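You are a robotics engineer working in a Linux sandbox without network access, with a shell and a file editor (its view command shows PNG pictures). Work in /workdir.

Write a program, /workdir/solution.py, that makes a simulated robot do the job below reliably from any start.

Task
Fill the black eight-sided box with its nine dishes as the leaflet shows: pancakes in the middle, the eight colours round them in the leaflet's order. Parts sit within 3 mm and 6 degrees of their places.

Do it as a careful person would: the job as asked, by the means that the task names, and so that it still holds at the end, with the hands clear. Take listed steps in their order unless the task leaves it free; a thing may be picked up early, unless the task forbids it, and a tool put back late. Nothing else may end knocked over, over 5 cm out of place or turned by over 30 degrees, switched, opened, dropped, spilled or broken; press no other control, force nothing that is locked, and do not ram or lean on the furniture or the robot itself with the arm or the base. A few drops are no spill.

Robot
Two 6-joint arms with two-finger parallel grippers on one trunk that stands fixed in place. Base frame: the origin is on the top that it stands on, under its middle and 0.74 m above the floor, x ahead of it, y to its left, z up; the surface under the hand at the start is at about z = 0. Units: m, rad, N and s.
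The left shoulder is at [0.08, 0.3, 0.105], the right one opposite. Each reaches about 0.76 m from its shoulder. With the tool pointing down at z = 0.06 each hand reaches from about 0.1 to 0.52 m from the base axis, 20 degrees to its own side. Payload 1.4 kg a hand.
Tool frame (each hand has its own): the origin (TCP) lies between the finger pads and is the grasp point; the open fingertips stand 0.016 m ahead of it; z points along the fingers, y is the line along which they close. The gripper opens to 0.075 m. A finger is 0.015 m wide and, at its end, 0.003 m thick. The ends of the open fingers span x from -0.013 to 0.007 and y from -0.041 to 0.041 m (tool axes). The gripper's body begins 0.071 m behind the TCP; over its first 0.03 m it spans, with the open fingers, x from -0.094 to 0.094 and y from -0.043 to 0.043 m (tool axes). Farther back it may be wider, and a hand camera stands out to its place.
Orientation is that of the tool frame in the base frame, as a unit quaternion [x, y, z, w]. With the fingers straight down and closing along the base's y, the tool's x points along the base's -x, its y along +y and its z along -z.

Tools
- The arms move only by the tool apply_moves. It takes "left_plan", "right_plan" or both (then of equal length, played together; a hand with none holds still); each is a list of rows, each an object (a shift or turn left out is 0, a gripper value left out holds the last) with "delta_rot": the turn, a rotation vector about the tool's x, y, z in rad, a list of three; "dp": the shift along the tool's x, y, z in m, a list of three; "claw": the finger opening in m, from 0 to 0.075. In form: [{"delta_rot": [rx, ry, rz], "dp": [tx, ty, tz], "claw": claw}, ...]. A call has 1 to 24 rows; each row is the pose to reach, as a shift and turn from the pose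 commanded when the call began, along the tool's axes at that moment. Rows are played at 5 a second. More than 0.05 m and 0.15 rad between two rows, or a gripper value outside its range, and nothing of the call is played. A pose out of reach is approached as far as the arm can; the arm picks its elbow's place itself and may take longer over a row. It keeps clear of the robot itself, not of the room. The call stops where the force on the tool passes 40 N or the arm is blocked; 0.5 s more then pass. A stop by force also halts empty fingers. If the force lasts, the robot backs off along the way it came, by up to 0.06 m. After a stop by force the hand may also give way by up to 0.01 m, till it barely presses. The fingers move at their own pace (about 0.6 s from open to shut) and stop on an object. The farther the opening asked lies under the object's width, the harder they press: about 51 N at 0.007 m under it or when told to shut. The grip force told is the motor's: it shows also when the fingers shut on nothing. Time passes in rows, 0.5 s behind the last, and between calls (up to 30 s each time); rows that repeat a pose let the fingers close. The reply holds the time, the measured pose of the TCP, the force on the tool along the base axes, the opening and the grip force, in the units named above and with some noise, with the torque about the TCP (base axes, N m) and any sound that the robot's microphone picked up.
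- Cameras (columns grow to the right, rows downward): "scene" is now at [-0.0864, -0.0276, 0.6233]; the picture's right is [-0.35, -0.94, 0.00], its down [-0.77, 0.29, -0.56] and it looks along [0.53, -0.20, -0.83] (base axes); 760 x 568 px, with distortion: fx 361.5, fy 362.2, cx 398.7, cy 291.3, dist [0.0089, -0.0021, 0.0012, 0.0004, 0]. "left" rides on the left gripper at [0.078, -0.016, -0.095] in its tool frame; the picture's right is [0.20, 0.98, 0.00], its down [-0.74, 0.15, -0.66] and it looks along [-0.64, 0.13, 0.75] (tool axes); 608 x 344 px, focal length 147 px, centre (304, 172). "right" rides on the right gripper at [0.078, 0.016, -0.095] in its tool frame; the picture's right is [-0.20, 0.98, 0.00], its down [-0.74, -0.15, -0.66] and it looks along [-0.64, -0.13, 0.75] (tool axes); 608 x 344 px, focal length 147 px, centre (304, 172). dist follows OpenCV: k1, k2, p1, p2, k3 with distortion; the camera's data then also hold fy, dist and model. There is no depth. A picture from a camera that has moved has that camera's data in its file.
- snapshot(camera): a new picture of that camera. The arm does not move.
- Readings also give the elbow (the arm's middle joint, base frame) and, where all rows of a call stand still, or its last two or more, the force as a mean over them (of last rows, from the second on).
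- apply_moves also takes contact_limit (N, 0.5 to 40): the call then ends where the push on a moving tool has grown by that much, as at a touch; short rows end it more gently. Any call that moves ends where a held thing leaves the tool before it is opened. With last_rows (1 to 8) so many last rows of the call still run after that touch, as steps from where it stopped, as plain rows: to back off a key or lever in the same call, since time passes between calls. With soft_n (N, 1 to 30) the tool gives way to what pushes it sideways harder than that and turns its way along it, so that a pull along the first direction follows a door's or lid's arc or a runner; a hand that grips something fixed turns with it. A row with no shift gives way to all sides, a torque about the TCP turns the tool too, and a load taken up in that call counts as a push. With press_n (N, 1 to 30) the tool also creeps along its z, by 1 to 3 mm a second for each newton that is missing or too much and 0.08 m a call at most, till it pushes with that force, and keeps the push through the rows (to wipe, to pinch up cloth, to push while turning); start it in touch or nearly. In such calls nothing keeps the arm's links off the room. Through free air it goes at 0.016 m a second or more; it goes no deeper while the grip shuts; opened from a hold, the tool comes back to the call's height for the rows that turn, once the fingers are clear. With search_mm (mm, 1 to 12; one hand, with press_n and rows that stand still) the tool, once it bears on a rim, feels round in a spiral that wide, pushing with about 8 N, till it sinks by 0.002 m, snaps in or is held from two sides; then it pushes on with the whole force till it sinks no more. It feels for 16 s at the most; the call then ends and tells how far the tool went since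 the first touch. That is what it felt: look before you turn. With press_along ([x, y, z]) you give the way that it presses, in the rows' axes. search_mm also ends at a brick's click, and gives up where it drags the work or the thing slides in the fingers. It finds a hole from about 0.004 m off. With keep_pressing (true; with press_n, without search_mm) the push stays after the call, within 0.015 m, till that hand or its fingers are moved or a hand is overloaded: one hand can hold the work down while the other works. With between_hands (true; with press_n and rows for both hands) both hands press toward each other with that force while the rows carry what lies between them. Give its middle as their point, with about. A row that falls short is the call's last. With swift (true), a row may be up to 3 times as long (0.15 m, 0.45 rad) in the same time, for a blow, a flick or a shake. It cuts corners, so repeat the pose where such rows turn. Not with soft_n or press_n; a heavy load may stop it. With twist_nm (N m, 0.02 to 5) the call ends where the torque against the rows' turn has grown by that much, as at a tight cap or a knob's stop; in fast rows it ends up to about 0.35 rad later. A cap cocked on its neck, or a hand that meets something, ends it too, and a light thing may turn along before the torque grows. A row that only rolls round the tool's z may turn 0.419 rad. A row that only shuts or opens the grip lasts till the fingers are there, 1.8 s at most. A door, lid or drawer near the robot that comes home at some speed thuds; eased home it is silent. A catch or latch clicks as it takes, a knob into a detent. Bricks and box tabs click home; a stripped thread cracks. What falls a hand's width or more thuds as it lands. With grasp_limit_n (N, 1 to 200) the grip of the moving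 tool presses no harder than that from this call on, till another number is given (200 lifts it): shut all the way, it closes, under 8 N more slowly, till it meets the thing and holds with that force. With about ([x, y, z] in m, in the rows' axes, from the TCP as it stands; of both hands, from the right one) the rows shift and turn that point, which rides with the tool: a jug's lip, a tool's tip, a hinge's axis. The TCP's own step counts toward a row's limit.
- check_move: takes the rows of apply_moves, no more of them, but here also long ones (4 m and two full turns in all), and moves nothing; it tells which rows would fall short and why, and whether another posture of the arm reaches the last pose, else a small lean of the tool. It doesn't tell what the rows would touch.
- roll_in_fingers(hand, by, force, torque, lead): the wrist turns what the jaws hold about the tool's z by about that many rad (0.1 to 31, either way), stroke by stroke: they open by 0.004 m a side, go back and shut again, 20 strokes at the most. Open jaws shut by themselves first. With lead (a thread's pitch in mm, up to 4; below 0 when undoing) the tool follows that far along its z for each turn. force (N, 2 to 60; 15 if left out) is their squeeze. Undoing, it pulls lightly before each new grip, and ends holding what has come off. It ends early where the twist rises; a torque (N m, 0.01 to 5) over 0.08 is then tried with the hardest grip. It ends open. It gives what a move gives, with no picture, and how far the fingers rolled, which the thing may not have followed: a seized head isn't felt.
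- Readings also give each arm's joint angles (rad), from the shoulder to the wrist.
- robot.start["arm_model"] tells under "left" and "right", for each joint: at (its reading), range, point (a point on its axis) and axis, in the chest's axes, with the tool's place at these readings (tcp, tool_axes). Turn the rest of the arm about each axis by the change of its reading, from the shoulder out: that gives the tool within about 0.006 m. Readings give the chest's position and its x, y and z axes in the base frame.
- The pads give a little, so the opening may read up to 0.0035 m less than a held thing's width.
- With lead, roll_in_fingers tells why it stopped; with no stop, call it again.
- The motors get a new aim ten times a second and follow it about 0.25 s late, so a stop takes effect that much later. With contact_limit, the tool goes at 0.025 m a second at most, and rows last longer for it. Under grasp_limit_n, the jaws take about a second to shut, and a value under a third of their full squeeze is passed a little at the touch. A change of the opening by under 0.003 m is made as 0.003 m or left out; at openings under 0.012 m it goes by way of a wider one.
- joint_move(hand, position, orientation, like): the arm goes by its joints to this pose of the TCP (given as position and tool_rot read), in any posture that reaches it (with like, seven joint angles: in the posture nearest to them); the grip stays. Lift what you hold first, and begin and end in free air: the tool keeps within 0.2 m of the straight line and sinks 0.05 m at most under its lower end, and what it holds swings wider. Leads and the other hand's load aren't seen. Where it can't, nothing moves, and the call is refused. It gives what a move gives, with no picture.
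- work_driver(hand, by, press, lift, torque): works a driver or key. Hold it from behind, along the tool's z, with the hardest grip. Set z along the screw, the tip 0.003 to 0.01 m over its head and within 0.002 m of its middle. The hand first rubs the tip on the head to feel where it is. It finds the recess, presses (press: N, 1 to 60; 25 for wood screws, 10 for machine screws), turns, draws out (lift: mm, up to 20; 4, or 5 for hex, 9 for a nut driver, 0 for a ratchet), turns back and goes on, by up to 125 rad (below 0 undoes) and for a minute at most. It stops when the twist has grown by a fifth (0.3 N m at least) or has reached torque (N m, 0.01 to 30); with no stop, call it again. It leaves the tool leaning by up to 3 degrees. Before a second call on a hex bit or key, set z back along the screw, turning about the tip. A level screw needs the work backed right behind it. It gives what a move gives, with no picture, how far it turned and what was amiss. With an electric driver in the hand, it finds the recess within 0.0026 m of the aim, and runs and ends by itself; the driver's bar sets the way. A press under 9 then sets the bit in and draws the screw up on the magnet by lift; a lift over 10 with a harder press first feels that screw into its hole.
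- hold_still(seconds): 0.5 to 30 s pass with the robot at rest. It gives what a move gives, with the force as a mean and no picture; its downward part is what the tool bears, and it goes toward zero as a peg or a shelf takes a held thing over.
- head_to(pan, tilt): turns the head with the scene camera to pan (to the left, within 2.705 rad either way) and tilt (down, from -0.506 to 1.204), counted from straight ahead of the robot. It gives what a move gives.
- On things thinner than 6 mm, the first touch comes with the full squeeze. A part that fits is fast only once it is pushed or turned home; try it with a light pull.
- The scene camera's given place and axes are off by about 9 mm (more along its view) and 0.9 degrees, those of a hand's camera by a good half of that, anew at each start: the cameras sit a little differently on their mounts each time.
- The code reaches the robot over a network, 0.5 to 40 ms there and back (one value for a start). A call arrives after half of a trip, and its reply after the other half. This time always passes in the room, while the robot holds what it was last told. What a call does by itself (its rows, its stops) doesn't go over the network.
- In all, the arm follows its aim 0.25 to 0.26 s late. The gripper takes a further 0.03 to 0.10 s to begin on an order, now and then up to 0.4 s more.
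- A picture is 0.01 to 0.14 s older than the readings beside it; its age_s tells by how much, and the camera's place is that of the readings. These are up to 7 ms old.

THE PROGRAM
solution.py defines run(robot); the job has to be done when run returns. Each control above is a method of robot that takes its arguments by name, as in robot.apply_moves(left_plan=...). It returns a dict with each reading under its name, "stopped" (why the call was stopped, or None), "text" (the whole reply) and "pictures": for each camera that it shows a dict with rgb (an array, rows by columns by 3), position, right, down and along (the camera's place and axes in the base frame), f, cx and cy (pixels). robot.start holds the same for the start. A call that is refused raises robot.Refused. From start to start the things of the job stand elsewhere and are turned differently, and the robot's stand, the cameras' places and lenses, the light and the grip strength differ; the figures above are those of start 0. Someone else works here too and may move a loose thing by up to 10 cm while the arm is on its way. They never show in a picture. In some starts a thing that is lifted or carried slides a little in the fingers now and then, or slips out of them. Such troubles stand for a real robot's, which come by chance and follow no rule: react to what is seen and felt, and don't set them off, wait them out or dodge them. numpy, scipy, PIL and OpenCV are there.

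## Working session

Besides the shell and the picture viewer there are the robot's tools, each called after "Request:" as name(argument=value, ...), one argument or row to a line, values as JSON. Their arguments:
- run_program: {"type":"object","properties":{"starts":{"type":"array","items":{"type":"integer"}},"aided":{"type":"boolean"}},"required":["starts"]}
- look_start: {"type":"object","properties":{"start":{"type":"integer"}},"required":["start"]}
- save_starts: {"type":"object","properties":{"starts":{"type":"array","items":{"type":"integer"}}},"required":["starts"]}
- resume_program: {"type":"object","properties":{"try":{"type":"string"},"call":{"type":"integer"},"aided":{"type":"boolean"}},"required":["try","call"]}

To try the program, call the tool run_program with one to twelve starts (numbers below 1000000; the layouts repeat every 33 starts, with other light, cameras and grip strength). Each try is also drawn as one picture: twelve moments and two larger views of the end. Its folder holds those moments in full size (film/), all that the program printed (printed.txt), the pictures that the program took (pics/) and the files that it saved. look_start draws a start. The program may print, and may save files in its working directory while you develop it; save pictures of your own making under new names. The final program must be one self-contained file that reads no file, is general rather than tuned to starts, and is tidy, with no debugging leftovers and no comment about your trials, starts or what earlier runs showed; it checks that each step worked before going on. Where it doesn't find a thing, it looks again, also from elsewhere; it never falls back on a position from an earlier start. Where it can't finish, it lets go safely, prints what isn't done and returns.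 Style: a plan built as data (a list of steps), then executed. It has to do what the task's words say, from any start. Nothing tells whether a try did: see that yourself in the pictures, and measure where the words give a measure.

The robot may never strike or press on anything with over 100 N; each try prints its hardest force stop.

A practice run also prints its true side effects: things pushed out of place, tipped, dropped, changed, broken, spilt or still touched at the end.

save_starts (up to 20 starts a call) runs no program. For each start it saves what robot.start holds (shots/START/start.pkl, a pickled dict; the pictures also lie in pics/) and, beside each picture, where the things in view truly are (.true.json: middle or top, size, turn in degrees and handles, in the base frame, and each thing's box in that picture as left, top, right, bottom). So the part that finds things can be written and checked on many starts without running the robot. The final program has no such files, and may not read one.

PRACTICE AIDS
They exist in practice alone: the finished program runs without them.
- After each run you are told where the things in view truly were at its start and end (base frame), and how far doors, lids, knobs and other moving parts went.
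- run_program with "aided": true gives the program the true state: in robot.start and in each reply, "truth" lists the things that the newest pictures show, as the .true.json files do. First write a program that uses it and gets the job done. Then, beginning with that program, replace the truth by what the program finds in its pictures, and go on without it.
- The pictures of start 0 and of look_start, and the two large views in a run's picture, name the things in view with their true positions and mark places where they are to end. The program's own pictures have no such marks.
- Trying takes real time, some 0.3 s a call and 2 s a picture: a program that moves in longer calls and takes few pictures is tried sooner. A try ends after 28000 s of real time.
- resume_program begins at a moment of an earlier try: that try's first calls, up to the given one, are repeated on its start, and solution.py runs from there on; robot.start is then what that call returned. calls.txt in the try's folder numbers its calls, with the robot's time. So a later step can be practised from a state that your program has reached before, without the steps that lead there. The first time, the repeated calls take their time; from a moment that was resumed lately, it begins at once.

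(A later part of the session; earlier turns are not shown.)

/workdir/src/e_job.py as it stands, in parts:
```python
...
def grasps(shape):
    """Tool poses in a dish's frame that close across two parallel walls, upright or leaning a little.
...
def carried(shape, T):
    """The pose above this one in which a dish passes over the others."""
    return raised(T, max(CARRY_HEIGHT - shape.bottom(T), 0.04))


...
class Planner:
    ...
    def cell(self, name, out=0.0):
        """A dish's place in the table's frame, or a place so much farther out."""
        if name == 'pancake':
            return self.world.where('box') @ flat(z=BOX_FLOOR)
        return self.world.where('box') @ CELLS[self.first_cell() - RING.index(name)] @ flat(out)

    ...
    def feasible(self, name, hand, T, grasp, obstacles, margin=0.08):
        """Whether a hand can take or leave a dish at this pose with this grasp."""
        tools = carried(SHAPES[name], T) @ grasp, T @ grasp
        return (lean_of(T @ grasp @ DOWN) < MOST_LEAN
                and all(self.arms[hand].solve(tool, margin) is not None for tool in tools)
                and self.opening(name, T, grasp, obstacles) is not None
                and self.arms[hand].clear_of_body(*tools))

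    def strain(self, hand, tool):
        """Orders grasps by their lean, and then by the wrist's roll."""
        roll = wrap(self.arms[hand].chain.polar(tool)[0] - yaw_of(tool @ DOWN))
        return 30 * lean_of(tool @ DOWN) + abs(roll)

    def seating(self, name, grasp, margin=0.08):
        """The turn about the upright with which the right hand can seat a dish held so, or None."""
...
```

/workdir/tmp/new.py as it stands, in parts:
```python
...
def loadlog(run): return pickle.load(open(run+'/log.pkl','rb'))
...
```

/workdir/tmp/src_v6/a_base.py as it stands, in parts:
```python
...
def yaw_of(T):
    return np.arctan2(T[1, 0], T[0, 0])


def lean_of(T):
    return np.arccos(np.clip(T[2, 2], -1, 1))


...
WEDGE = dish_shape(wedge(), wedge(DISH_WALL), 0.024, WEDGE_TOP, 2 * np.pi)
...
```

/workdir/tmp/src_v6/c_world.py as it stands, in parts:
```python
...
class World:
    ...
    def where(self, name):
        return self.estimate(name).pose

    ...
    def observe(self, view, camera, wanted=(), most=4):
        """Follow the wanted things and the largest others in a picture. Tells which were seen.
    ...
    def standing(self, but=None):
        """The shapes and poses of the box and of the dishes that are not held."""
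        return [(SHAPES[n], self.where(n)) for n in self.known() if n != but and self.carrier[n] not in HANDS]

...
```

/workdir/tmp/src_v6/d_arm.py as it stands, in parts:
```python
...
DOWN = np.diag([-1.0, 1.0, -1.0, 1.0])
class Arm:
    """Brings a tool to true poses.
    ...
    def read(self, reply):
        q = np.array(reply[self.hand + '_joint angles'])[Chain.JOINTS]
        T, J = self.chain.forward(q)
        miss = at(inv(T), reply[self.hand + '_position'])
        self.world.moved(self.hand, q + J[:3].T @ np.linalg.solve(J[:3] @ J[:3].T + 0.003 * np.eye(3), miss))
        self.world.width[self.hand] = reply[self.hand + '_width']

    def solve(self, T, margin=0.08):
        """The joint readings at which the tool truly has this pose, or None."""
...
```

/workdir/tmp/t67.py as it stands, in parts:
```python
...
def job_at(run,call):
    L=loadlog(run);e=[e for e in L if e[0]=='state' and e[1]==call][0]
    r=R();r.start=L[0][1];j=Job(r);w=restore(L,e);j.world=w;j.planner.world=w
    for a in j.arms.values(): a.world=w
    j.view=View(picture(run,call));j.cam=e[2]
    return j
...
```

Request:
run_program(
  starts=[9,10,12,13,14,21],
  aided=true,
)

```text
start 9: the program ran to its end; ended at 1082 s after 644 calls; force stops 0; side effects: none; picture: runs/020_start9/film.png
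truly, at the start (base frame, m): eight-sided lacquer box middle [0.295, -0.17, 0.015], turned -90.0 degrees; carrot dish middle [0.411, -0.357, 0.022], turned 9.0 degrees; cucumber dish middle [0.222, 0.022, 0.022], turned 76.0 degrees; beef dish middle [0.272, -0.45, 0.022], turned -169.0 degrees; egg yolk dish middle [0.313, 0.112, 0.022], turned 1.0 degrees; red cabbage dish middle [0.271, -0.354, 0.022], turned 96.0 degrees; radish dish middle [0.306, 0.016, 0.022], turned -99.0 degrees; red pepper dish middle [0.382, -0.449, 0.022], turned -4.0 degrees; black mushroom dish middle [0.229, 0.118, 0.022], turned 171.0 degrees; pancake dish middle [0.414, 0.013, 0.029], turned 132.0 degrees; tray of four dishes middle [0.326, -0.402, 0.007], turned -89.0 degrees; platter leaflet middle [0.592, -0.153, 0.133], turned -91.0 degrees; tray of five dishes middle [0.31, 0.064, 0.007], turned -94.0 degrees
truly, at the end (base frame, m): eight-sided lacquer box middle [0.295, -0.17, 0.015], turned -90.0 degrees; carrot dish middle [0.354, -0.17, 0.026], turned -89.0 degrees; cucumber dish middle [0.336, -0.211, 0.026], turned -135.0 degrees; beef dish middle [0.295, -0.23, 0.026], turned 180.0 degrees; egg yolk dish middle [0.254, -0.211, 0.026], turned 135.0 degrees; red cabbage dish middle [0.237, -0.17, 0.026], turned 91.0 degrees; radish dish middle [0.254, -0.129, 0.026], turned 45.0 degrees; red pepper dish middle [0.295, -0.112, 0.026], turned 0.0 degrees; black mushroom dish middle [0.337, -0.128, 0.026], turned -45.0 degrees; pancake dish middle [0.295, -0.17, 0.033], turned 136.0 degrees; tray of four dishes middle [0.326, -0.402, 0.007], turned -89.0 degrees; tray of five dishes middle [0.31, 0.064, 0.007], turned -94.0 degrees; patchwork cloth middle [0.325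, -0.739, 0.025], its own corners [[0.334, -0.753, 0.005], [0.318, -0.851, 0.008], [0.316, -0.719, 0.062], [0.28, -0.653, 0.006]], 15% lying open; flat bamboo basket middle [0.305, -0.745, 0.018], turned -90.0 degrees; platter leaflet middle [0.592, -0.153, 0.133], turned -91.0 degrees
{'calls': 644, 'pics': 200, 't': 1082.0} real 970 cpu 193 troubles 5

start 10: the program ran to its end; ended at 831 s after 373 calls; force stops 0; side effects: none; picture: runs/020_start10/film.png
truly, at the start (base frame, m): eight-sided lacquer box middle [0.288, -0.176, 0.015], turned -81.0 degrees; carrot dish middle [0.357, -0.388, 0.022], turned -86.0 degrees; cucumber dish middle [0.234, 0.015, 0.022], turned 80.0 degrees; beef dish middle [0.26, -0.477, 0.022], turned -169.0 degrees; egg yolk dish middle [0.319, 0.111, 0.022], turned 5.0 degrees; red cabbage dish middle [0.256, -0.371, 0.022], turned -78.0 degrees; radish dish middle [0.319, 0.015, 0.022], turned -95.0 degrees; red pepper dish middle [0.37, -0.476, 0.022], turned -4.0 degrees; black mushroom dish middle [0.234, 0.112, 0.022], turned 175.0 degrees; pancake dish middle [0.407, 0.063, 0.029], turned -78.0 degrees; tray of four dishes middle [0.314, -0.428, 0.007], turned -89.0 degrees; platter leaflet middle [0.583, -0.185, 0.133], turned -92.0 degrees; tray of five dishes middle [0.319, 0.063, 0.007], turned -90.0 degrees
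truly, at the end (base frame, m): eight-sided lacquer box middle [0.288, -0.176, 0.015], turned -81.0 degrees; carrot dish middle [0.346, -0.167, 0.026], turned -80.0 degrees; cucumber dish middle [0.234, 0.015, 0.022], turned 80.0 degrees; beef dish middle [0.298, -0.234, 0.026], turned -170.0 degrees; egg yolk dish middle [0.319, 0.111, 0.022], turned 5.0 degrees; red cabbage dish middle [0.229, -0.185, 0.026], turned 99.0 degrees; radish dish middle [0.255, 0.084, 0.022], turned 150.0 degrees; red pepper dish middle [0.279, -0.118, 0.026], turned 10.0 degrees; black mushroom dish middle [0.31, -0.012, 0.032], turned 60.0 degrees; pancake dish middle [0.407, 0.063, 0.029], turned -78.0 degrees; tray of four dishes middle [0.314, -0.428, 0.007], turned -89.0 degrees; tray of five dishes middle [0.319, 0.063, 0.007], turned -90.0 degrees; platter leaflet middle [0.583, -0.185, 0.133], turned -92.0 degrees; patchwork cloth middle [0.325, -0.739, 0.025], its own corners [[0.334, -0.753, 0.005], [0.318, -0.851, 0.008], [0.316, -0.719, 0.062], [0.28, -0.653, 0.006]], 15% lying open; flat bamboo basket middle [0.305, -0.745, 0.018], turned -90.0 degrees
Gave up: the black mushroom has moved. Not seen in place: cucumber, egg yolk, radish, black mushroom, pancake.
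{'calls': 373, 'pics': 119, 't': 831.0} real 817 cpu 273 troubles 16

start 12: the program ran to its end; ended at 1117 s after 784 calls; force stops 0; side effects: none; picture: runs/020_start12/film.png
truly, at the start (base frame, m): eight-sided lacquer box middle [0.264, -0.199, 0.015], turned 169.0 degrees; carrot dish middle [0.325, -0.412, 0.022], turned -80.0 degrees; cucumber dish middle [0.176, -0.011, 0.022], turned 84.0 degrees; beef dish middle [0.2, -0.519, 0.022], turned -84.0 degrees; egg yolk dish middle [0.255, 0.09, 0.022], turned 9.0 degrees; radish dish middle [0.328, -0.007, 0.022], turned 22.0 degrees; red pepper dish middle [0.325, -0.508, 0.022], turned -5.0 degrees; black mushroom dish middle [0.17, 0.085, 0.022], turned 179.0 degrees; pancake dish middle [0.338, 0.12, 0.029], turned -176.0 degrees; platter leaflet middle [0.536, -0.225, 0.133], turned -89.0 degrees; tray of four dishes middle [0.27, -0.46, 0.007], turned -90.0 degrees; tray of five dishes middle [0.258, 0.043, 0.007], turned -86.0 degrees
truly, at the end (base frame, m): eight-sided lacquer box middle [0.264, -0.199, 0.015], turned 169.0 degrees; carrot dish middle [0.321, -0.21, 0.026], turned -101.0 degrees; cucumber dish middle [0.176, -0.011, 0.022], turned 84.0 degrees; beef dish middle [0.253, -0.256, 0.026], turned 169.0 degrees; egg yolk dish middle [0.255, 0.09, 0.022], turned 9.0 degrees; red cabbage dish middle [0.225, -0.416, 0.022], turned -135.0 degrees; radish dish middle [0.328, -0.007, 0.022], turned 22.0 degrees; red pepper dish middle [0.274, -0.142, 0.026], turned -10.0 degrees; black mushroom dish middle [0.17, 0.085, 0.022], turned 179.0 degrees; pancake dish middle [0.338, 0.12, 0.029], turned -176.0 degrees; tray of four dishes middle [0.27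, -0.46, 0.007], turned -90.0 degrees; platter leaflet middle [0.536, -0.225, 0.133], turned -89.0 degrees; tray of five dishes middle [0.258, 0.043, 0.007], turned -86.0 degrees; patchwork cloth middle [0.275, -0.789, 0.025], its own corners [[0.284, -0.803, 0.005], [0.268, -0.901, 0.008], [0.266, -0.769, 0.062], [0.23, -0.703, 0.006]], 15% lying open; flat bamboo basket middle [0.255, -0.795, 0.018], turned -90.0 degrees
Gave up: no way to the box for: red cabbage. Not seen in place: cucumber, egg yolk, red cabbage, radish, black mushroom, pancake.
{'calls': 784, 'pics': 222, 't': 1117.0} real 1065 cpu 263 troubles 13

start 13: the program ran to its end; ended at 1352 s after 628 calls; force stops 0; side effects: none; picture: runs/020_start13/film.png
truly, at the start (base frame, m): eight-sided lacquer box middle [0.29, -0.18, 0.015], turned -97.0 degrees; carrot dish middle [0.404, -0.356, 0.022], turned 143.0 degrees; cucumber dish middle [0.271, 0.026, 0.022], turned 16.0 degrees; beef dish middle [0.265, -0.458, 0.022], turned -170.0 degrees; egg yolk dish middle [0.319, 0.116, 0.022], turned -1.0 degrees; red cabbage dish middle [0.301, -0.371, 0.022], turned 165.0 degrees; radish dish middle [0.408, 0.121, 0.022], turned -10.0 degrees; red pepper dish middle [0.418, -0.455, 0.022], turned 56.0 degrees; black mushroom dish middle [0.234, 0.125, 0.022], turned 169.0 degrees; pancake dish middle [0.402, 0.039, 0.029], turned 38.0 degrees; tray of four dishes middle [0.32, -0.41, 0.007], turned -90.0 degrees; platter leaflet middle [0.597, -0.156, 0.133], turned -93.0 degrees; tray of five dishes middle [0.314, 0.069, 0.007], turned -96.0 degrees
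truly, at the end (base frame, m): eight-sided lacquer box middle [0.29, -0.18, 0.015], turned -97.0 degrees; carrot dish middle [0.348, -0.187, 0.026], turned -98.0 degrees; cucumber dish middle [0.326, -0.226, 0.026], turned -142.0 degrees; beef dish middle [0.283, -0.239, 0.026], turned 173.0 degrees; egg yolk dish middle [0.243, -0.216, 0.026], turned 128.0 degrees; red cabbage dish middle [0.231, -0.173, 0.026], turned 83.0 degrees; radish dish middle [0.253, -0.133, 0.026], turned 38.0 degrees; red pepper dish middle [0.298, -0.121, 0.026], turned -7.0 degrees; black mushroom dish middle [0.337, -0.144, 0.026], turned -52.0 degrees; pancake dish middle [0.29, -0.18, 0.033], turned 128.0 degrees; tray of four dishes middle [0.32, -0.41, 0.007], turned -90.0 degrees; tray of five dishes middle [0.314, 0.069, 0.007], turned -96.0 degrees; patchwork cloth middle [0.325, -0.739, 0.025], its own corners [[0.334, -0.753, 0.005], [0.318, -0.851, 0.008], [0.316, -0.719, 0.062], [0.28, -0.653, 0.006]], 15% lying open; flat bamboo basket middle [0.305, -0.745, 0.018], turned -90.0 degrees; platter leaflet middle [0.597, -0.156, 0.133], turned -93.0 degrees
{'calls': 628, 'pics': 222, 't': 1352.0} real 1238 cpu 390 troubles 7

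start 14: the program ran to its end; ended at 1057 s after 539 calls; force stops 0; side effects: none; picture: runs/020_start14/film.png
truly, at the start (base frame, m): eight-sided lacquer box middle [0.294, -0.218, 0.015], turned -87.0 degrees; carrot dish middle [0.322, -0.521, 0.022], turned -80.0 degrees; cucumber dish middle [0.216, -0.014, 0.022], turned 76.0 degrees; beef dish middle [0.211, -0.516, 0.022], turned -40.0 degrees; egg yolk dish middle [0.332, 0.074, 0.022], turned 15.0 degrees; red cabbage dish middle [0.365, -0.386, 0.022], turned -96.0 degrees; radish dish middle [0.3, -0.02, 0.022], turned -99.0 degrees; red pepper dish middle [0.414, -0.518, 0.022], turned 1.0 degrees; black mushroom dish middle [0.207, 0.078, 0.022], turned 93.0 degrees; pancake dish middle [0.406, -0.027, 0.029], turned -144.0 degrees; platter leaflet middle [0.602, -0.269, 0.133], turned -91.0 degrees; tray of four dishes middle [0.313, -0.454, 0.007], turned -90.0 degrees; tray of five dishes middle [0.304, 0.028, 0.007], turned -93.0 degrees
truly, at the end (base frame, m): eight-sided lacquer box middle [0.294, -0.218, 0.015], turned -87.0 degrees; carrot dish middle [0.353, -0.214, 0.026], turned -87.0 degrees; cucumber dish middle [0.218, -0.005, 0.022], turned -44.0 degrees; beef dish middle [0.297, -0.277, 0.026], turned -177.0 degrees; egg yolk dish middle [0.293, -0.098, 0.021], turned 174.0 degrees; red cabbage dish middle [0.236, -0.222, 0.026], turned 93.0 degrees; radish dish middle [0.25, -0.18, 0.026], turned 48.0 degrees; red pepper dish middle [0.291, -0.159, 0.026], turned 3.0 degrees; black mushroom dish middle [0.334, -0.175, 0.026], turned -42.0 degrees; pancake dish middle [0.406, -0.027, 0.029], turned -144.0 degrees; tray of four dishes middle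 [0.313, -0.454, 0.007], turned -90.0 degrees; platter leaflet middle [0.602, -0.269, 0.133], turned -91.0 degrees; tray of five dishes middle [0.304, 0.028, 0.007], turned -93.0 degrees; patchwork cloth middle [0.325, -0.789, 0.025], its own corners [[0.334, -0.803, 0.005], [0.318, -0.901, 0.008], [0.316, -0.769, 0.062], [0.28, -0.703, 0.006]], 15% lying open; flat bamboo basket middle [0.305, -0.795, 0.018], turned -90.0 degrees
Gave up: the egg yolk has moved. Not seen in place: cucumber, egg yolk, pancake.
{'calls': 539, 'pics': 176, 't': 1057.4} real 972 cpu 295 troubles 13

start 21: the program ran to its end; ended at 1069 s after 754 calls; force stops 0; side effects: none; picture: runs/020_start21/film.png
truly, at the start (base frame, m): eight-sided lacquer box middle [0.344, -0.128, 0.015], turned 86.0 degrees; carrot dish middle [0.399, -0.32, 0.022], turned 53.0 degrees; cucumber dish middle [0.235, 0.069, 0.022], turned 84.0 degrees; beef dish middle [0.205, -0.344, 0.022], turned -156.0 degrees; egg yolk dish middle [0.313, 0.17, 0.022], turned 9.0 degrees; red cabbage dish middle [0.309, -0.304, 0.022], turned -101.0 degrees; radish dish middle [0.319, 0.075, 0.022], turned -91.0 degrees; red pepper dish middle [0.389, -0.417, 0.022], turned 12.0 degrees; black mushroom dish middle [0.404, 0.154, 0.022], turned -163.0 degrees; pancake dish middle [0.404, 0.065, 0.029], turned 89.0 degrees; tray of four dishes middle [0.314, -0.372, 0.007], turned -88.0 degrees; tray of five dishes middle [0.316, 0.123, 0.007], turned -86.0 degrees; platter leaflet middle [0.593, -0.155, 0.133], turned -89.0 degrees; patchwork cloth middle [0.325, -0.689, 0.025], its own corners [[0.334, -0.703, 0.005], [0.318, -0.801, 0.008], [0.316, -0.669, 0.062], [0.28, -0.603,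 0.006]], 15% lying open; flat bamboo basket middle [0.305, -0.695, 0.018], turned -90.0 degrees
truly, at the end (base frame, m): eight-sided lacquer box middle [0.344, -0.128, 0.015], turned 85.0 degrees; carrot dish middle [0.384, -0.395, 0.022], turned 74.0 degrees; cucumber dish middle [0.235, 0.069, 0.022], turned 84.0 degrees; beef dish middle [0.339, -0.187, 0.026], turned 175.0 degrees; egg yolk dish middle [0.313, 0.17, 0.022], turned 9.0 degrees; red cabbage dish middle [0.285, -0.123, 0.026], turned 85.0 degrees; radish dish middle [0.319, 0.075, 0.022], turned -91.0 degrees; red pepper dish middle [0.348, -0.069, 0.026], turned -5.0 degrees; black mushroom dish middle [0.404, 0.154, 0.022], turned -163.0 degrees; pancake dish middle [0.404, 0.065, 0.029], turned 89.0 degrees; tray of four dishes middle [0.314, -0.372, 0.007], turned -88.0 degrees; tray of five dishes middle [0.316, 0.123, 0.007], turned -86.0 degrees; patchwork cloth middle [0.325, -0.689, 0.025], its own corners [[0.334, -0.703, 0.005], [0.318, -0.801, 0.008], [0.316, -0.669, 0.062], [0.28, -0.603, 0.006]], 15% lying open; flat bamboo basket middle [0.305, -0.695, 0.018], turned -90.0 degrees; platter leaflet middle [0.593, -0.155, 0.133], turned -89.0 degrees
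Gave up: the carrot does not go down. Not seen in place: carrot, cucumber, egg yolk, radish, black mushroom, pancake.
{'calls': 754, 'pics': 160, 't': 1069.2} real 985 cpu 188 troubles 13
```

```bash
cd /workdir; for s in 12 21; do echo == $s; grep -v "no fit\|  grip\|still lost \[\]\|CAL" runs/020_start$s/notes.txt | awk -v s=$s 'NR>0' | grep -v "steer" | cut -c1-150 | head -44; done
```

```text
== 12
[1 0s] search scene still lost ['beef', 'carrot', 'red cabbage', 'red pepper']
[12 27s] search right still lost ['beef', 'red cabbage']
[13 27s] search scene still lost ['beef', 'red cabbage']
[15 37s] PICK red pepper right lean 0 at [ 321.14 -518.57    5.02]
[25 56s] LOWER red pepper True [ 272.53 -151.15] in hand [-4.61  0.06  1.71] lean 0.4
[26 60s] DROPPED red pepper share 0.50 [ 293.15 -308.41   93.07]
[26 60s] TROUBLE dropped on purpose
[27 62s]   LOSE ('red pepper',)
[30 66s] search right still lost ['red pepper']
[33 78s] search right still lost ['red pepper']
[33 78s]   LOSE ('red pepper',)
[33 78s] FALLEN 1 red pepper not found [ 309.92 -348.26   25.64] 20 1 true [[0.313, -0.338, 0.025], 1.0, 21]
[36 107s] search right still lost ['red pepper']
[36 107s] FALLEN 2 red pepper not found [ 309.92 -348.26   25.64] 20 1 true [[0.313, -0.338, 0.025], 1.0, 21]
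[38 127s]   UPSET red pepper table q 0.86 chi 97 [-0.01 -0.03  3.62 -0.42 20.61  0.05]
[38 127s] PICK red pepper right lean 0 at [ 309.78 -355.26    8.28]
[53 154s] LOWER red pepper True [ 272.67 -151.97] in hand [-4.59 -0.01  0.25] lean 0.7
[67 176s] RELEASED red pepper box [0.65 0.11 0.23] True
[69 176s] PICK carrot right lean 0 at [ 320.94 -423.68    5.02]
[78 190s] LOWER carrot True [ 318.28 -220.03] in hand [-4.07  0.03  0.5 ] lean 0.4
[79 195s] DROPPED carrot share 0.81 [ 320.71 -233.3    97.3 ]
[79 195s] TROUBLE dropped on purpose
[80 197s]   LOSE ('carrot',)
[83 201s] search right still lost ['carrot']
[86 213s] search right still lost ['carrot']
[86 213s] FALLEN 1 carrot FOUND [ 312.21 -254.11   40.07] 37 -103 true [[0.315, -0.244, 0.039], -103.0, 37]
[93 213s] PICK carrot right lean 0 at [ 321.05 -260.28   25.78]
[108 258s] LOWER carrot True [ 318.19 -219.59] in hand [  2.01 -17.83  -0.06] lean 0.3
[124 284s] RELEASED carrot box [0.37 0.16 0.1 ] True
[131 284s] PICK red cabbage right lean 0 at [ 210.91 -422.17    5.12]
[148 304s] LOWER red cabbage False [ 217.3  -427.32] in hand [0.73 0.02 0.46] lean 0.2
[157 322s] RELEASED red cabbage table [229.49   4.59 146.23] False
[158 322s] PICK red cabbage right lean 0 at [ 216.94 -426.37    5.  ]
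[173 342s] LOWER red cabbage False [ 217.16 -427.35] in hand [-4.45 -0.03  1.64] lean 0.6
[182 356s] RELEASED red cabbage table [229.87   4.57 146.13] False
[190 356s] PICK beef right lean 0 at [ 194.07 -530.31    4.71]
[205 375s] LOWER beef False [ 229.09 -517.34] in hand [-4.92  0.07 -0.58] lean 0.3
[219 398s] RELEASED beef table [253.07   4.63 137.94] False
[220 398s] PICK red cabbage right lean 0 at [ 217.46 -427.42    4.69]
[234 417s] LOWER red cabbage False [ 217.09 -427.34] in hand [-4.23  0.09 -0.27] lean 0.3
[244 434s] RELEASED red cabbage table [230.42   4.73 146.37] False
[247 434s] PICK beef right lean 0 at [ 228.23 -517.3     4.85]
[257 447s] LOWER beef True [ 249.02 -265.61] in hand [1.17 0.26 0.5 ] lean 0.5
[258 452s] DROPPED beef share 0.72 [ 247.94 -318.87   95.57]
== 21
[1 0s] search scene still lost ['beef', 'carrot', 'red pepper']
[12 27s] search right still lost ['beef', 'red pepper']
[13 27s] search scene still lost ['beef', 'red pepper']
[15 38s] search right still lost ['beef']
[16 38s] search scene still lost ['beef']
[18 50s] PICK red pepper right lean 0 at [ 389.14 -414.19    4.86]
[30 71s] LOWER red pepper True [346.52 -67.04] in hand [-4.42 -0.03  1.63] lean 0.1
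[31 74s] DROPPED red pepper share 0.29 [ 372.13 -295.81   93.34]
[31 74s] TROUBLE dropped on purpose
[32 76s]   LOSE ('red pepper',)
[35 80s]   LOSE ('carrot',)
[35 80s] search right still lost ['red pepper']
[37 89s] search right still lost ['red pepper']
[37 89s] FALLEN 1 red pepper not found [ 374.31 -295.32   22.9 ] 0 7 true [[0.341, -0.39, 0.026], -53.0, 90]
[39 110s] search right still lost ['red pepper']
[39 110s] FALLEN 2 red pepper not found [ 374.31 -295.32   22.9 ] 0 7 true [[0.341, -0.39, 0.026], -53.0, 90]
[41 129s] search right still lost ['red pepper']
[41 129s]   LOSE ('red pepper',)
[41 129s] FALLEN 3 red pepper not found [ 339.19 -389.18   25.02] 90 -54 true [[0.341, -0.39, 0.026], -53.0, 90]
[43 152s]   LOSE ('box',)
[43 152s] search right still lost ['box', 'red pepper']
[43 152s] FALLEN 4 red pepper FOUND [ 339.32 -388.61   25.74] 90 -54 true [[0.341, -0.39, 0.026], -53.0, 90]
[43 152s] PICK red pepper right lean 90 at [ 353.85 -378.16   25.64]
[46 182s] search right still lost ['box']
[54 192s] search right still lost ['box']
[55 192s] LOWER red pepper False [ 291.58 -371.75] in hand [ 35.65 -27.35  17.48] lean 89.0
[71 222s] RELEASED red pepper table [311.34   4.41  82.53] False
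[71 222s] PICK red pepper right lean 0 at [ 292.88 -372.64    5.39]
[81 240s] LOWER red pepper True [340.28 -64.27] in hand [-4.33  0.34  0.57] lean 0.2
[109 284s] RELEASED red pepper box [1.41 0.18 0.07] True
[109 284s] PICK red cabbage right lean 0 at [ 300.4  -298.58    4.93]
[122 304s] LOWER red cabbage True [ 277.35 -117.44] in hand [-4.09 -0.11  1.51] lean 0.6
[123 308s] DROPPED red cabbage share 0.27 [ 295.87 -250.67   96.09]
[123 308s] TROUBLE dropped on purpose
[124 310s]   LOSE ('red cabbage',)
[127 313s] search right still lost ['red cabbage']
[129 319s] PICK red cabbage right lean 0 at [ 296.93 -255.86   13.85]
[131 325s]   UPSET red cabbage table q 0.76 chi 57 [ -4.66  -9.37  -0.34 -18.96   9.92  -0.9 ]
[131 325s] TROUBLE the red cabbage has moved
[131 325s] PICK red cabbage right lean 0 at [ 298.16 -265.08   13.1 ]
[143 342s] LOWER red cabbage True [ 277.32 -117.62] in hand [-3.3  -0.02 -0.17] lean 0.8
[156 364s] RELEASED red cabbage box [1.18 0.23 0.66] True
[157 364s] PICK beef right lean 0 at [ 196.01 -338.5     5.29]
[167 381s] LOWER beef True [ 330.59 -180.47] in hand [0.47 0.06 0.85] lean 0.5
```

```bash
cd /workdir; grep -v "no fit\|  grip\|still lost \[\]\|CAL" runs/020_start12/notes.txt | grep -v steer | sed -n '45,75p' | cut -c1-130;  echo; grep -v "no fit\|  grip\|still lost \[\]\|CAL" runs/020_start21/notes.txt | sed -n '/RELEASED beef/,$p' | head -32 | cut -c1-130; python3 - <<'EOF'
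exec(open('/workdir/tmp/new.py').read())
L=loadlog('runs/020_start12')
print([ (e[1],len(e[3]['right_plan']),[k for k in e[4]]) for e in L if e[0]=='call' and e[2]=='check_move' and 124<e[1]<150])
EOF
```

```text
[258 452s] TROUBLE dropped on purpose
[259 454s]   LOSE ('beef',)
[262 458s] search right still lost ['beef']
[264 464s] search right still lost ['beef']
[264 464s] FALLEN 1 beef not found [ 250.42 -320.15   22.9 ] 0 141 true [[0.24, -0.321, 0.021], 179.0, 90]
[267 487s] search right still lost ['beef']
[267 487s] FALLEN 2 beef not found [ 250.42 -320.15   22.9 ] 0 141 true [[0.24, -0.321, 0.021], 179.0, 90]
[269 503s] search right still lost ['beef']
[269 503s]   LOSE ('beef',)
[269 503s] FALLEN 3 beef not found [ 234.54 -330.     18.69] 89 175 true [[0.24, -0.321, 0.021], 179.0, 90]
[272 530s] search right still lost ['beef']
[272 530s] FALLEN 4 beef FOUND [ 234.24 -330.57   21.61] 90 178 true [[0.24, -0.321, 0.021], 179.0, 90]
[278 530s] PICK beef right lean 90 at [ 233.61 -348.46   21.56]
[291 568s] LOWER beef False [ 307.09 -439.34] in hand [-40.27 -27.57  20.26] lean 90.7
[306 594s]   UPSET beef table q 0.77 chi 73 [-1.34 -6.86 -0.11  0.01  0.1  -9.97]
[306 594s] RELEASED beef table [180.78   4.52 124.17] False
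[307 594s] PICK red cabbage right lean 0 at [ 217.7  -427.71    5.15]
[321 613s] LOWER red cabbage False [ 217.09 -427.34] in hand [-5.04  0.1  -1.33] lean 0.4
[332 629s] RELEASED red cabbage table [230.11   4.53 161.26] False
[335 629s] PICK beef right lean 0 at [ 311.54 -434.64    5.06]
[349 646s] LOWER beef True [ 248.69 -265.63] in hand [0.72 0.24 0.78] lean 0.6
[367 672s] RELEASED beef box [0.52 0.12 0.24] True
[368 672s] PICK red cabbage right lean 0 at [ 218.35 -427.24    4.98]
[385 691s] LOWER red cabbage False [ 217.09 -427.34] in hand [-4.47  0.01  0.32] lean 0.2
[394 706s] RELEASED red cabbage table [230.41   4.82 145.85] False
[407 712s]   LOSE ('red cabbage',)
[408 712s] TROUBLE no way to the box for: red cabbage
[409 712s] PICK red cabbage right lean 0 at [ 218.24 -428.59    4.17]
[429 736s] LOWER red cabbage False [ 217.09 -427.34] in hand [-4.65  0.09  1.07] lean 0.7
[439 752s] RELEASED red cabbage table [230.51   5.09 145.69] False
[452 758s]   LOSE ('red cabbage',)

[491 743s] RELEASED beef box [0.78 0.19 0.55] True
[491 743s] PICK carrot right lean 0 at [ 393.27 -400.26    4.79]
[501 757s]   steer 6.1/3.4 [-1.71 -3.95  4.13 -1.01  0.2   0.31] calls 8
[530 787s]   steer 2.0/1.4 [-0.52 -0.91  1.61 -0.48  0.01  0.07] calls 29
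[533 791s] LOWER carrot False [ 375.92 -389.55] in hand [-3.8   0.04  2.36] lean 0.8
[535 796s]   UPSET carrot right q 0.65 chi 131 [ 0.69  0.1  -5.19 -0.58 -0.6   0.2 ]
[564 828s]   steer 3.2/2.0 [-0.92 -1.1   2.85 -0.13  0.49 -0.18] calls 29
[566 830s]   steer 1.2/1.5 [ 0.83 -0.24  0.78 -0.07  0.16  0.16] calls 2
[569 835s] RELEASED carrot table [263.54   5.05 169.35] False
[569 835s] PICK carrot right lean 0 at [ 376.73 -390.03    4.97]
[577 848s]   steer 1.5/3.4 [ 0.74  0.54  1.17 -0.25  0.14 -0.14] calls 5
[579 850s]   steer 1.2/1.4 [ 0.2   1.01  0.55 -0.18  0.06 -0.2 ] calls 2
[582 855s] LOWER carrot True [ 392.85 -126.77] in hand [1.23 0.31 0.55] lean 0.7
[614 896s]   steer 2.4/1.2 [ 0.19  0.52  2.3   0.06 -0.28 -0.18] calls 29
[643 929s]   steer 3.8/1.0 [ 1.18  1.16  3.35  0.13 -0.48 -0.29] calls 29
[643 929s] TROUBLE the carrot does not go down
[646 933s] LOWER carrot True [ 392.84 -126.52] in hand [ 1.12 -0.01  0.74] lean 0.9
[677 967s]   steer 2.5/1.2 [ 0.14  1.59  1.91  0.07 -0.4   0.02] calls 29
[677 967s] TROUBLE the carrot does not go down
[680 970s] LOWER carrot True [ 392.87 -126.55] in hand [1.15 0.04 0.66] lean 1.1
[711 1004s]   steer 3.0/1.2 [-0.35  0.61  2.89  0.13 -0.33 -0.22] calls 29
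[711 1004s] TROUBLE the carrot does not go down
[714 1008s] LOWER carrot True [ 392.95 -126.5 ] in hand [1.16 0.08 0.63] lean 1.2
[745 1042s]   steer 2.9/1.2 [ 0.3   0.65  2.78  0.19 -0.32 -0.15] calls 29
[745 1042s] TROUBLE the carrot does not go down
[753 1065s] RELEASED carrot table [264.12   4.79 168.37] False
[(125, 6, ['stopped', 'every row is in reach', 'truth']), (126, 6, ['stopped', 'every row is in reach', 'truth']), (127, 6, ['stopped', 'every row is in reach', 'truth']), (128, 6, ['stopped', 'every row is in reach', 'truth']), (129, 6, ['stopped', 'every row is in reach', 'truth']), (130, 6, ['stopped', 'every row is in reach', 'truth']), (131, 6, ['stopped', 'every row is in reach', 'truth']), (146, 6, ['stopped', 'every row is in reach', 'truth']), (147, 6, ['stopped', 'every row is in reach', 'truth']), (148, 6, ['stopped', 'every row is in reach', 'truth'])]
```

```bash
cd /workdir; export OMP_NUM_THREADS=1; cat > tmp/t71.py <<'EOF'
exec(open('/workdir/tmp/t67.py').read())
run='runs/020_start12';L=loadlog(run)
print([(e[1],e[2]) for e in L if e[0]=='state' and 120<e[1]<185])
print([(e[1],[k for k in e[4]][1][:200]) for e in L if e[0]=='call' and e[2]=='check_move' and 120<e[1]<460 and 'every row is in reach' not in e[4]])
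Arm.clear_of_body=lambda *a:True
for call in (124,157,182):
    j=job_at(run,call);w=j.world;P=j.planner;n='red cabbage';w.observe(j.view,j.cam,(),9);T=w.where(n);obst=w.standing(n)
    print(call,T[:3,3]*1e3,np.degrees(yaw_of(T)),'cell',P.cell(n)[:3,3]*1e3,np.degrees(yaw_of(P.cell(n))))
    for g in grasps(WEDGE):
        print('  lean %.0f'%np.degrees(lean_of(g@DOWN)),'take',P.feasible(n,'right',T,g,obst),[j.arms['right'].solve(x) for x in (carried(WEDGE,T)@g,T@g)][1],'strain %.2f'%P.strain('right',T@g),'seat',P.seating(n,g) is not None,j.arms['right'].solve(P.cell(n)@g,0))
EOF
python3 tmp/t71.py;  grep -v "no fit\|  grip\|still lost \[\]\|CAL" runs/020_start21/notes.txt | sed -n '/157 364s/,/RELEASED beef box/p' | head -50 | cut -c1-130
```

```text
[(121, 'right'), (124, 'right'), (134, 'right'), (136, 'right'), (138, 'right'), (140, 'right'), (142, 'right'), (145, 'right'), (150, 'right'), (152, 'right'), (154, 'right'), (157, 'right'), (161, 'right'), (163, 'right'), (166, 'right'), (169, 'right'), (175, 'right'), (177, 'right'), (179, 'right'), (182, 'right')]
[(170, 'right hand would fall short'), (171, 'right hand would fall short'), (172, 'right hand would fall short'), (173, 'right hand would fall short'), (183, 'right hand would fall short'), (184, 'right hand would fall short'), (185, 'right hand would fall short'), (186, 'right hand would fall short'), (187, 'right hand would fall short'), (188, 'right hand would fall short'), (231, 'right hand would fall short'), (232, 'right hand would fall short'), (233, 'right hand would fall short'), (234, 'right hand would fall short'), (245, 'right hand would fall short'), (246, 'right hand would fall short'), (247, 'right hand would fall short'), (274, 'right hand would fall short'), (275, 'right hand would fall short'),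 (276, 'right hand would fall short'), (318, 'right hand would fall short'), (319, 'right hand would fall short'), (320, 'right hand would fall short'), (321, 'right hand would fall short'), (333, 'right hand would fall short'), (334, 'right hand would fall short'), (335, 'right hand would fall short'), (382, 'right hand would fall short'), (383, 'right hand would fall short'), (384, 'right hand would fall short'), (385, 'right hand would fall short'), (395, 'right hand would fall short'), (396, 'right hand would fall short'), (397, 'right hand would fall short'), (398, 'right hand would fall short'), (399, 'right hand would fall short'), (400, 'right hand would fall short'), (404, 'right hand would fall short'), (405, 'right hand would fall short'), (406, 'right hand would fall short'), (426, 'right hand would fall short'), (427, 'right hand would fall short'), (428, 'right hand would fall short'), (429, 'right hand would fall short'), (440, 'right hand would fall short'), (441, 'right hand would fall short'), (442, 'right hand would fall short'), (443, 'right hand would fall short'), (444, 'right hand would fall short'), (445, 'right hand would fall short'), (449, 'right hand would fall short'), (450, 'right hand would fall short'), (451, 'right hand would fall short')]
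124 [ 210.91 -422.17    5.12] -175.56677120644912 cell [ 204.12 -197.51    9.71] 168.89043663897024
  lean 0 take True [-0.72 -0.09  2.27  1.03  1.56  0.7 ] strain 0.89 seat False None
  lean 0 take False None strain 2.40 seat True [ 0.73 -0.11  2.26  1.05  1.55 -0.72]
  lean 8 take True [-0.65 -0.19  2.34  0.97  1.66  0.77] strain 5.02 seat False None
  lean 8 take False None strain 6.52 seat True [ 0.66 -0.22  2.34  0.98  1.46 -0.78]
  lean 15 take True [-0.57 -0.27  2.39  0.93  1.77  0.83] strain 8.68 seat False None
  lean 15 take False None strain 10.18 seat True [ 0.59 -0.31  2.4   0.93  1.37 -0.84]
157 [ 216.94 -426.37    5.  ] -45.03134214794917 cell [ 203.9  -197.26    9.74] 168.744720736299
  lean 0 take True [-0.4  -0.12  2.3   1.03  1.57 -1.26] strain 1.47 seat False None
  lean 0 take True [-0.78 -0.19  2.35  1.04  1.56  1.5 ] strain 1.69 seat True [ 0.73 -0.11  2.26  1.05  1.55 -0.72]
  lean 8 take True [-0.5  -0.17  2.32  1.02  1.43 -1.35] strain 5.66 seat False None
  lean 8 take True [-0.66 -0.19  2.33  1.08  1.7   1.62] strain 5.88 seat True [ 0.67 -0.22  2.34  0.98  1.46 -0.78]
  lean 15 take True [-0.59 -0.2   2.34  1.02  1.31 -1.44] strain 9.33 seat False None
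  lean 15 take True [-0.57 -0.16  2.31  1.12  1.81  1.72] strain 9.54 seat True [ 0.6  -0.31  2.4   0.93  1.37 -0.83]
182 [ 217.19 -427.18    4.99] -45.09751728855095 cell [ 203.82 -197.71    9.76] 168.78555431893025
  lean 0 take True [-0.4  -0.12  2.3   1.03  1.57 -1.25] strain 1.48 seat False None
  lean 0 take True [-0.78 -0.18  2.35  1.04  1.56  1.51] strain 1.69 seat True [ 0.73 -0.11  2.26  1.05  1.55 -0.71]
  lean 8 take True [-0.5  -0.17  2.32  1.02  1.43 -1.35] strain 5.66 seat False None
  lean 8 take True [-0.67 -0.18  2.33  1.08  1.7   1.62] strain 5.88 seat True [ 0.66 -0.22  2.34  0.98  1.46 -0.78]
  lean 15 take True [-0.59 -0.2   2.34  1.01  1.31 -1.44] strain 9.32 seat False None
  lean 15 take True [-0.57 -0.15  2.3   1.12  1.81  1.72] strain 9.55 seat True [ 0.6  -0.31  2.4   0.93  1.37 -0.83]
[157 364s] PICK beef right lean 0 at [ 196.01 -338.5     5.29]
[161 373s]   steer 1.4/3.4 [ 0.23  1.34 -0.01  0.18 -0.08  0.14] calls 2
[164 376s]   steer 1.3/1.4 [ 0.14  1.09  0.52  0.26 -0.09  0.14] calls 3
[167 381s] LOWER beef True [ 330.59 -180.47] in hand [0.47 0.06 0.85] lean 0.5
[169 385s] STOPPED stopped in row 7 (right hand): the held thing left the tool; the commanded pose is now the measured one | t: 38
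left_position: [0.3971, 0.2955, 0.1254]
left_tool_rot: [0.0, 1.0, -0.004, -0.007]
left_force: [0.0, 0.0, 0.4]
left_torque: [0.01, 0.02, 0.01]
left_width: 0.075
left_gripper_force: 0.1
left_joint angles: [0.009, 0.443, 0.0, 1.281, 1.431, 1.562, 0.009]
left_elbow: [0.1931, 0.2992, 0.343]
righ
[169 385s] DROPPED beef share 0.81 [ 228.86 -296.7    97.  ]
[169 385s] TROUBLE dropped on purpose
[170 386s] TROUBLE the right arm stopped: it fell short
[172 388s]   LOSE ('beef',)
[176 392s] PICK beef right lean 0 at [ 217.43 -299.78    4.43]
[180 399s]   steer 0.5/3.4 [ 0.13  0.39 -0.   -0.04 -0.06  0.24] calls 2
[209 429s]   steer 2.5/1.4 [ 0.17 -2.01  1.4  -0.2   0.05  0.12] calls 29
[212 434s] LOWER beef True [ 330.7  -180.35] in hand [-1.83  0.06  2.38] lean 0.4
[243 470s]   steer 2.1/1.2 [-0.16  0.51  2.    0.26  0.05 -0.28] calls 29
[272 501s]   steer 3.1/1.0 [-0.43  1.51  2.63  0.22  0.17  0.02] calls 29
[272 501s] TROUBLE the beef does not go down
[275 506s] LOWER beef True [ 330.64 -180.35] in hand [-1.83  0.27  2.27] lean 0.9
[306 539s]   steer 2.5/1.2 [-0.3   0.32  2.47  0.27  0.12  0.15] calls 29
[306 539s] TROUBLE the beef does not go down
[309 543s] LOWER beef True [ 330.7 -180.3] in hand [-1.81  0.3   2.22] lean 0.9
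[340 576s]   steer 2.3/1.2 [-0.19  1.54  1.64  0.24  0.3   0.37] calls 29
[369 608s]   steer 3.0/1.0 [-0.46  1.55  2.49  0.33  0.23  0.06] calls 29
[369 608s] TROUBLE the beef does not go down
[372 612s] LOWER beef True [ 330.68 -180.27] in hand [-1.83  0.32  2.25] lean 0.9
[403 645s]   steer 2.1/1.2 [-0.6   0.64  1.87  0.4   0.18  0.17] calls 29
[432 676s]   steer 4.5/1.0 [-1.48  2.75  3.11  0.58  0.33  0.18] calls 29
[432 676s] TROUBLE the beef does not go down
[435 680s] LOWER beef True [ 330.7  -180.25] in hand [-1.85  0.3   2.28] lean 0.9
[466 713s]   steer 2.4/1.2 [-0.16  0.52  2.33  0.49  0.1  -0.09] calls 29
[473 722s]   steer 1.0/1.0 [-0.77  0.12  0.49  0.16  0.13  0.1 ] calls 7
[488 738s]   steer 2.0/1.2 [-0.33  0.45  1.89  0.29  0.2  -0.06] calls 15
[491 743s] RELEASED beef box [0.78 0.19 0.55] True
```

```bash
cd /workdir; export OMP_NUM_THREADS=1; python3 - <<'EOF'
exec(open('/workdir/tmp/new.py').read())
L=loadlog('runs/020_start12')
for e in L:
    if e[0]=='call' and e[2]=='check_move' and e[1] in (170,171,183,184,186,404): print(e[1],list(e[4].items())[1])
L=loadlog('runs/020_start21')
for e in L:
    if e[0]=='move' and 150<e[1]<222: print(e[1],len(e[5]),'aim-joints',(e[5][-1]-e[7])*1e3,'way',np.sign(e[6]).astype(int),'went',(e[7]-e[3])*1e3)
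    if e[0]=='call' and e[2] in('joint_move','check_move') and e[1]<222: print(e[1],e[2],e[3].get('position'),e[4].get('right_position'),list(e[4].items())[1])
EOF
```

```text
170 ('right hand would fall short', 'row 5, 6 (row 5: joint 6 at its end (1 is at the shoulder); short by 0.022 m and 2.985 rad; another posture of the arm reaches the last pose)')
171 ('right hand would fall short', 'row 5, 6 (row 5: joint 6 at its end (1 is at the shoulder); short by 0.022 m and 2.985 rad; another posture of the arm reaches the last pose)')
183 ('right hand would fall short', 'row 5, 6 (row 5: joint 6 at its end (1 is at the shoulder); short by 0.022 m and 2.985 rad; another posture of the arm reaches the last pose)')
184 ('right hand would fall short', 'row 5, 6 (row 5: joint 6 at its end (1 is at the shoulder); short by 0.022 m and 2.985 rad; another posture of the arm reaches the last pose)')
186 ('right hand would fall short', 'row 5, 6 (row 5: joint 6 at its end (1 is at the shoulder); short by 0.022 m and 2.985 rad; another posture of the arm reaches the last pose)')
404 ('right hand would fall short', 'row 5, 6 (row 5: joint 6 at its end (1 is at the shoulder); short by 0.021 m and 2.985 rad; another posture of the arm reaches the last pose)')
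2 joint_move [0.397, -0.2959, 0.1225] [0.3959, -0.2956, 0.1207] ('t', 6.4)
152 7 aim-joints [-6.68  9.53  4.96 -5.01  4.38  1.93] way [ 0  1  1 -1  0  1] went [  3.27  16.6   50.09 -68.41  -0.82   7.41]
155 10 aim-joints [ -5.64  -7.88 -14.28   7.68   0.67  -6.46] way [-1 -1 -1  1  0 -1] went [  -3.57  -40.36 -148.93  189.44    3.41   -2.15]
157 check_move None None ('every row is in reach', '')
158 20 aim-joints [-3.31 -1.9   7.52 -2.26  0.87  1.38] way [-1 -1  1  1  1 -1] went [-893.51 -506.22  455.05   65.04   32.77  169.08]
160 9 aim-joints [ 0.76  6.98  7.15 -7.92 -4.74  1.98] way [ 1  1  1 -1 -1  1] went [   9.22   31.98  132.48 -157.56   -5.27   12.35]
162 5 aim-joints [-0.22  7.05  6.18 -9.64 -3.74  1.6 ] way [ 0  1  1 -1  0  0] went [  0.7   20.92  65.94 -87.85  -1.27   0.08]
163 1 aim-joints [ 0.31 -0.13  6.18 -6.21 -4.33  1.78] way [ 0  0  0 -1  0  0] went [-0.53  7.18  0.   -5.43  0.59 -0.18]
166 12 aim-joints [ -2.34  -0.18 -10.47   3.1   -1.54  -2.32] way [ 0 -1 -1  1  0  0] went [   3.08  -53.7  -196.32  243.11    0.79    2.2 ]
171 joint_move [0.23599574933115847, -0.3045872019351509, 0.09850238603987731] [0.2352, -0.3047, 0.0969] ('t', 386.9)
173 5 aim-joints [ -0.97  -1.85 -12.09   8.03  -1.16  -2.22] way [ 0 -1 -1  1  0  0] went [  0.84  -9.27 -92.45  94.03   1.24   2.2 ]
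176 check_move None None ('every row is in reach', '')
177 5 aim-joints [-2.34 -5.68  5.72 -4.09 -2.74 11.07] way [-1 -1  1 -1 -1  1] went [-65.81 -65.33 141.24 -96.95  -6.87 160.22]
179 8 aim-joints [ 3.29  7.97  5.81 -7.26  4.96  2.46] way [ 1  1  1 -1  1  1] went [   2.73   24.71  134.56 -156.22    5.78   13.49]
181 5 aim-joints [ 1.98 -1.61  5.04 -0.65  3.8   0.2 ] way [ 1  1  1 -1  1 -1] went [  5.    38.76  60.3  -91.59   3.35  -6.61]
182 1 aim-joints [  0.58 -16.61   2.83   9.06   3.15   8.49] way [ 0 -1  0  1  0  1] went [ 1.39 -0.29  2.21 -0.35  0.65 -0.17]
183 1 aim-joints [  0.31 -19.92   2.83  11.04   3.44  10.42] way [ 0 -1  0  1  0  1] went [ 0.28 -0.01 -0.    0.01 -0.28  0.08]
184 1 aim-joints [  0.31 -22.14   2.52  13.11   3.44  10.42] way [ 0 -1  0  1  0  0] went [-0.01  0.22  0.31 -0.07 -0.01  0.  ]
185 1 aim-joints [  0.31 -24.14   2.52  15.11   3.44  10.42] way [ 0 -1  0  1  0  0] went [0. 0. 0. 0. 0. 0.]
186 1 aim-joints [  0.31 -26.07   2.4   16.85   3.44  10.42] way [ 0 -1  0  1  0  0] went [-0.   -0.07  0.12  0.26  0.    0.  ]
187 1 aim-joints [  0.2  -20.49   1.74  17.65  -1.44   8.38] way [ 0 -1  0  1  0  0] went [ 0.11 -0.25  0.66  1.2   4.88  2.03]
189 1 aim-joints [  2.31 -22.15   1.99  17.3    0.44  11.98] way [ 0 -1  0  0  0  1] went [-1.95 -0.51  0.46  0.5  -1.62  4.45]
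190 1 aim-joints [  2.31 -24.15   1.99  17.3    0.44  13.98] way [ 0 -1  0  0  0  1] went [0. 0. 0. 0. 0. 0.]
191 1 aim-joints [  0.3  -25.9    2.42  15.33   0.44  11.98] way [ 0 -1  0  0  0  1] went [ 2.01 -0.25 -0.44  1.97  0.    4.  ]
192 1 aim-joints [  0.58 -20.34   2.19  15.89   0.16  12.05] way [ 0 -1  0  0  0  0] went [-0.28 -0.56  0.23 -0.56  0.28 -0.07]
193 1 aim-joints [  0.58 -22.57   1.88  15.95   0.17  12.05] way [ 0 -1  0  0  0  0] went [-0.01  0.22  0.31 -0.07 -0.01  0.  ]
194 1 aim-joints [  0.58 -24.57   1.88  15.95   0.17  12.05] way [ 0 -1  0  0  0  0] went [0. 0. 0. 0. 0. 0.]
196 1 aim-joints [  0.86 -26.58   2.01  14.13  -0.12  12.13] way [ 0 -1  0  0  0  0] went [-1.37 -0.36 -0.04  1.66  0.1  -0.32]
197 1 aim-joints [  3.68 -23.22   2.12  14.33   0.01   9.09] way [ 1 -1  0  0  0  0] went [ 2.13  0.04 -0.11 -0.2  -0.13  3.04]
198 1 aim-joints [  0.79 -25.12   2.21  13.25  -0.11   3.35] way [ 0 -1  0  0  0 -1] went [  2.89  -0.1   -0.09   1.07   0.12 -10.03]
199 1 aim-joints [ -2.65 -23.86   1.85  13.11   0.13   8.25] way [-1 -1  0  0  0  1] went [-4.78  0.15  0.37  0.14 -0.24  5.06]
200 1 aim-joints [ -2.65 -25.86   1.85  13.11   0.13  10.5 ] way [ 0 -1  0  0  0  1] went [0. 0. 0. 0. 0. 0.]
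201 1 aim-joints [ -2.41 -24.78   1.77  13.6   -0.12  10.57] way [ 0 -1  0  0  0  1] went [-0.24 -0.22  0.08 -0.49  0.25  1.93]
203 1 aim-joints [ -4.64 -24.39   1.99  13.41  -0.06  10.55] way [-1 -1  0  0  0  0] went [-2.53 -0.04  0.11  0.11  0.08  0.01]
204 1 aim-joints [ -4.36 -26.33   1.87  13.16  -0.35  10.63] way [ 0 -1  0  0  0  0] went [-0.28 -0.06  0.12  0.25  0.29 -0.08]
205 1 aim-joints [ -5.22 -21.25   2.02   9.86  -1.48   7.4 ] way [ 0 -1  0 -1  0  0] went [  0.86   0.21  -0.15 -17.74   1.13   3.23]
206 1 aim-joints [ -3.75 -23.66   2.24  17.82   0.06   7.52] way [ 0 -1  0  1  0  0] went [-1.47  0.41 -0.22  1.01 -1.53 -0.12]
207 1 aim-joints [ -3.76 -22.38   2.39  17.48   0.05   7.52] way [ 0 -1  0  1  0  0] went [ 0.   -3.28 -0.15  2.34  0.01 -0.  ]
208 1 aim-joints [ -5.15 -23.1    1.69  20.01   0.48   5.41] way [ 0 -1  0  1  0  0] went [ 1.39 -1.28  0.7  -0.53 -0.43  2.11]
211 12 aim-joints [ -5.85 -24.12 -12.36  20.83  -0.83   3.23] way [ 0 -1 -1  1  0  0] went [   0.52  -33.65 -192.57  228.54    1.51   -0.87]
213 18 aim-joints [ -1.1   -4.38 -11.61  16.46  -0.41  11.35] way [ 1  1 -1  1 -1  1] went [ 341.35  513.38 -512.93   12.44   -9.82  457.82]
215 7 aim-joints [ -0.95 -17.44  11.31   0.06   4.33  10.24] way [ 0 -1  1 -1  1  1] went [ -0.82   0.31  54.17 -59.8    8.75  10.15]
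216 1 aim-joints [  0.78 -19.04   4.86   8.75   3.95   7.2 ] way [ 0 -1  0  1  0  1] went [-1.73 -0.4   6.44  6.82  0.38  6.92]
217 1 aim-joints [  0.88 -21.14   4.65   1.96  -1.74   5.35] way [ 0 -1  0 -1 -1 -1] went [ -0.1    0.11   0.21  -8.9   -6.94 -15.02]
218 1 aim-joints [  0.88 -22.19   3.88  11.15  -0.79  10.64] way [ 0 -1  0  1  0  1] went [ 0.01 -0.95  0.77 -0.15 -0.95  0.01]
219 1 aim-joints [  0.81 -24.47   4.53  11.98  -0.74  10.56] way [ 0 -1  0  1  0  0] went [ 0.07  0.27 -0.65  1.16 -0.05  0.08]
220 1 aim-joints [  0.55 -26.05   4.46  11.57  -0.59  10.56] way [ 0 -1  0  1  0  0] went [ 0.26 -0.42  0.07  2.42 -0.15 -0.  ]
221 1 aim-joints [ -0.85 -16.54   4.06  11.62   3.03  12.79] way [ 0 -1  0  0  1  1] went [ 1.4   0.51  0.4  -0.06  4.8   0.05]
```

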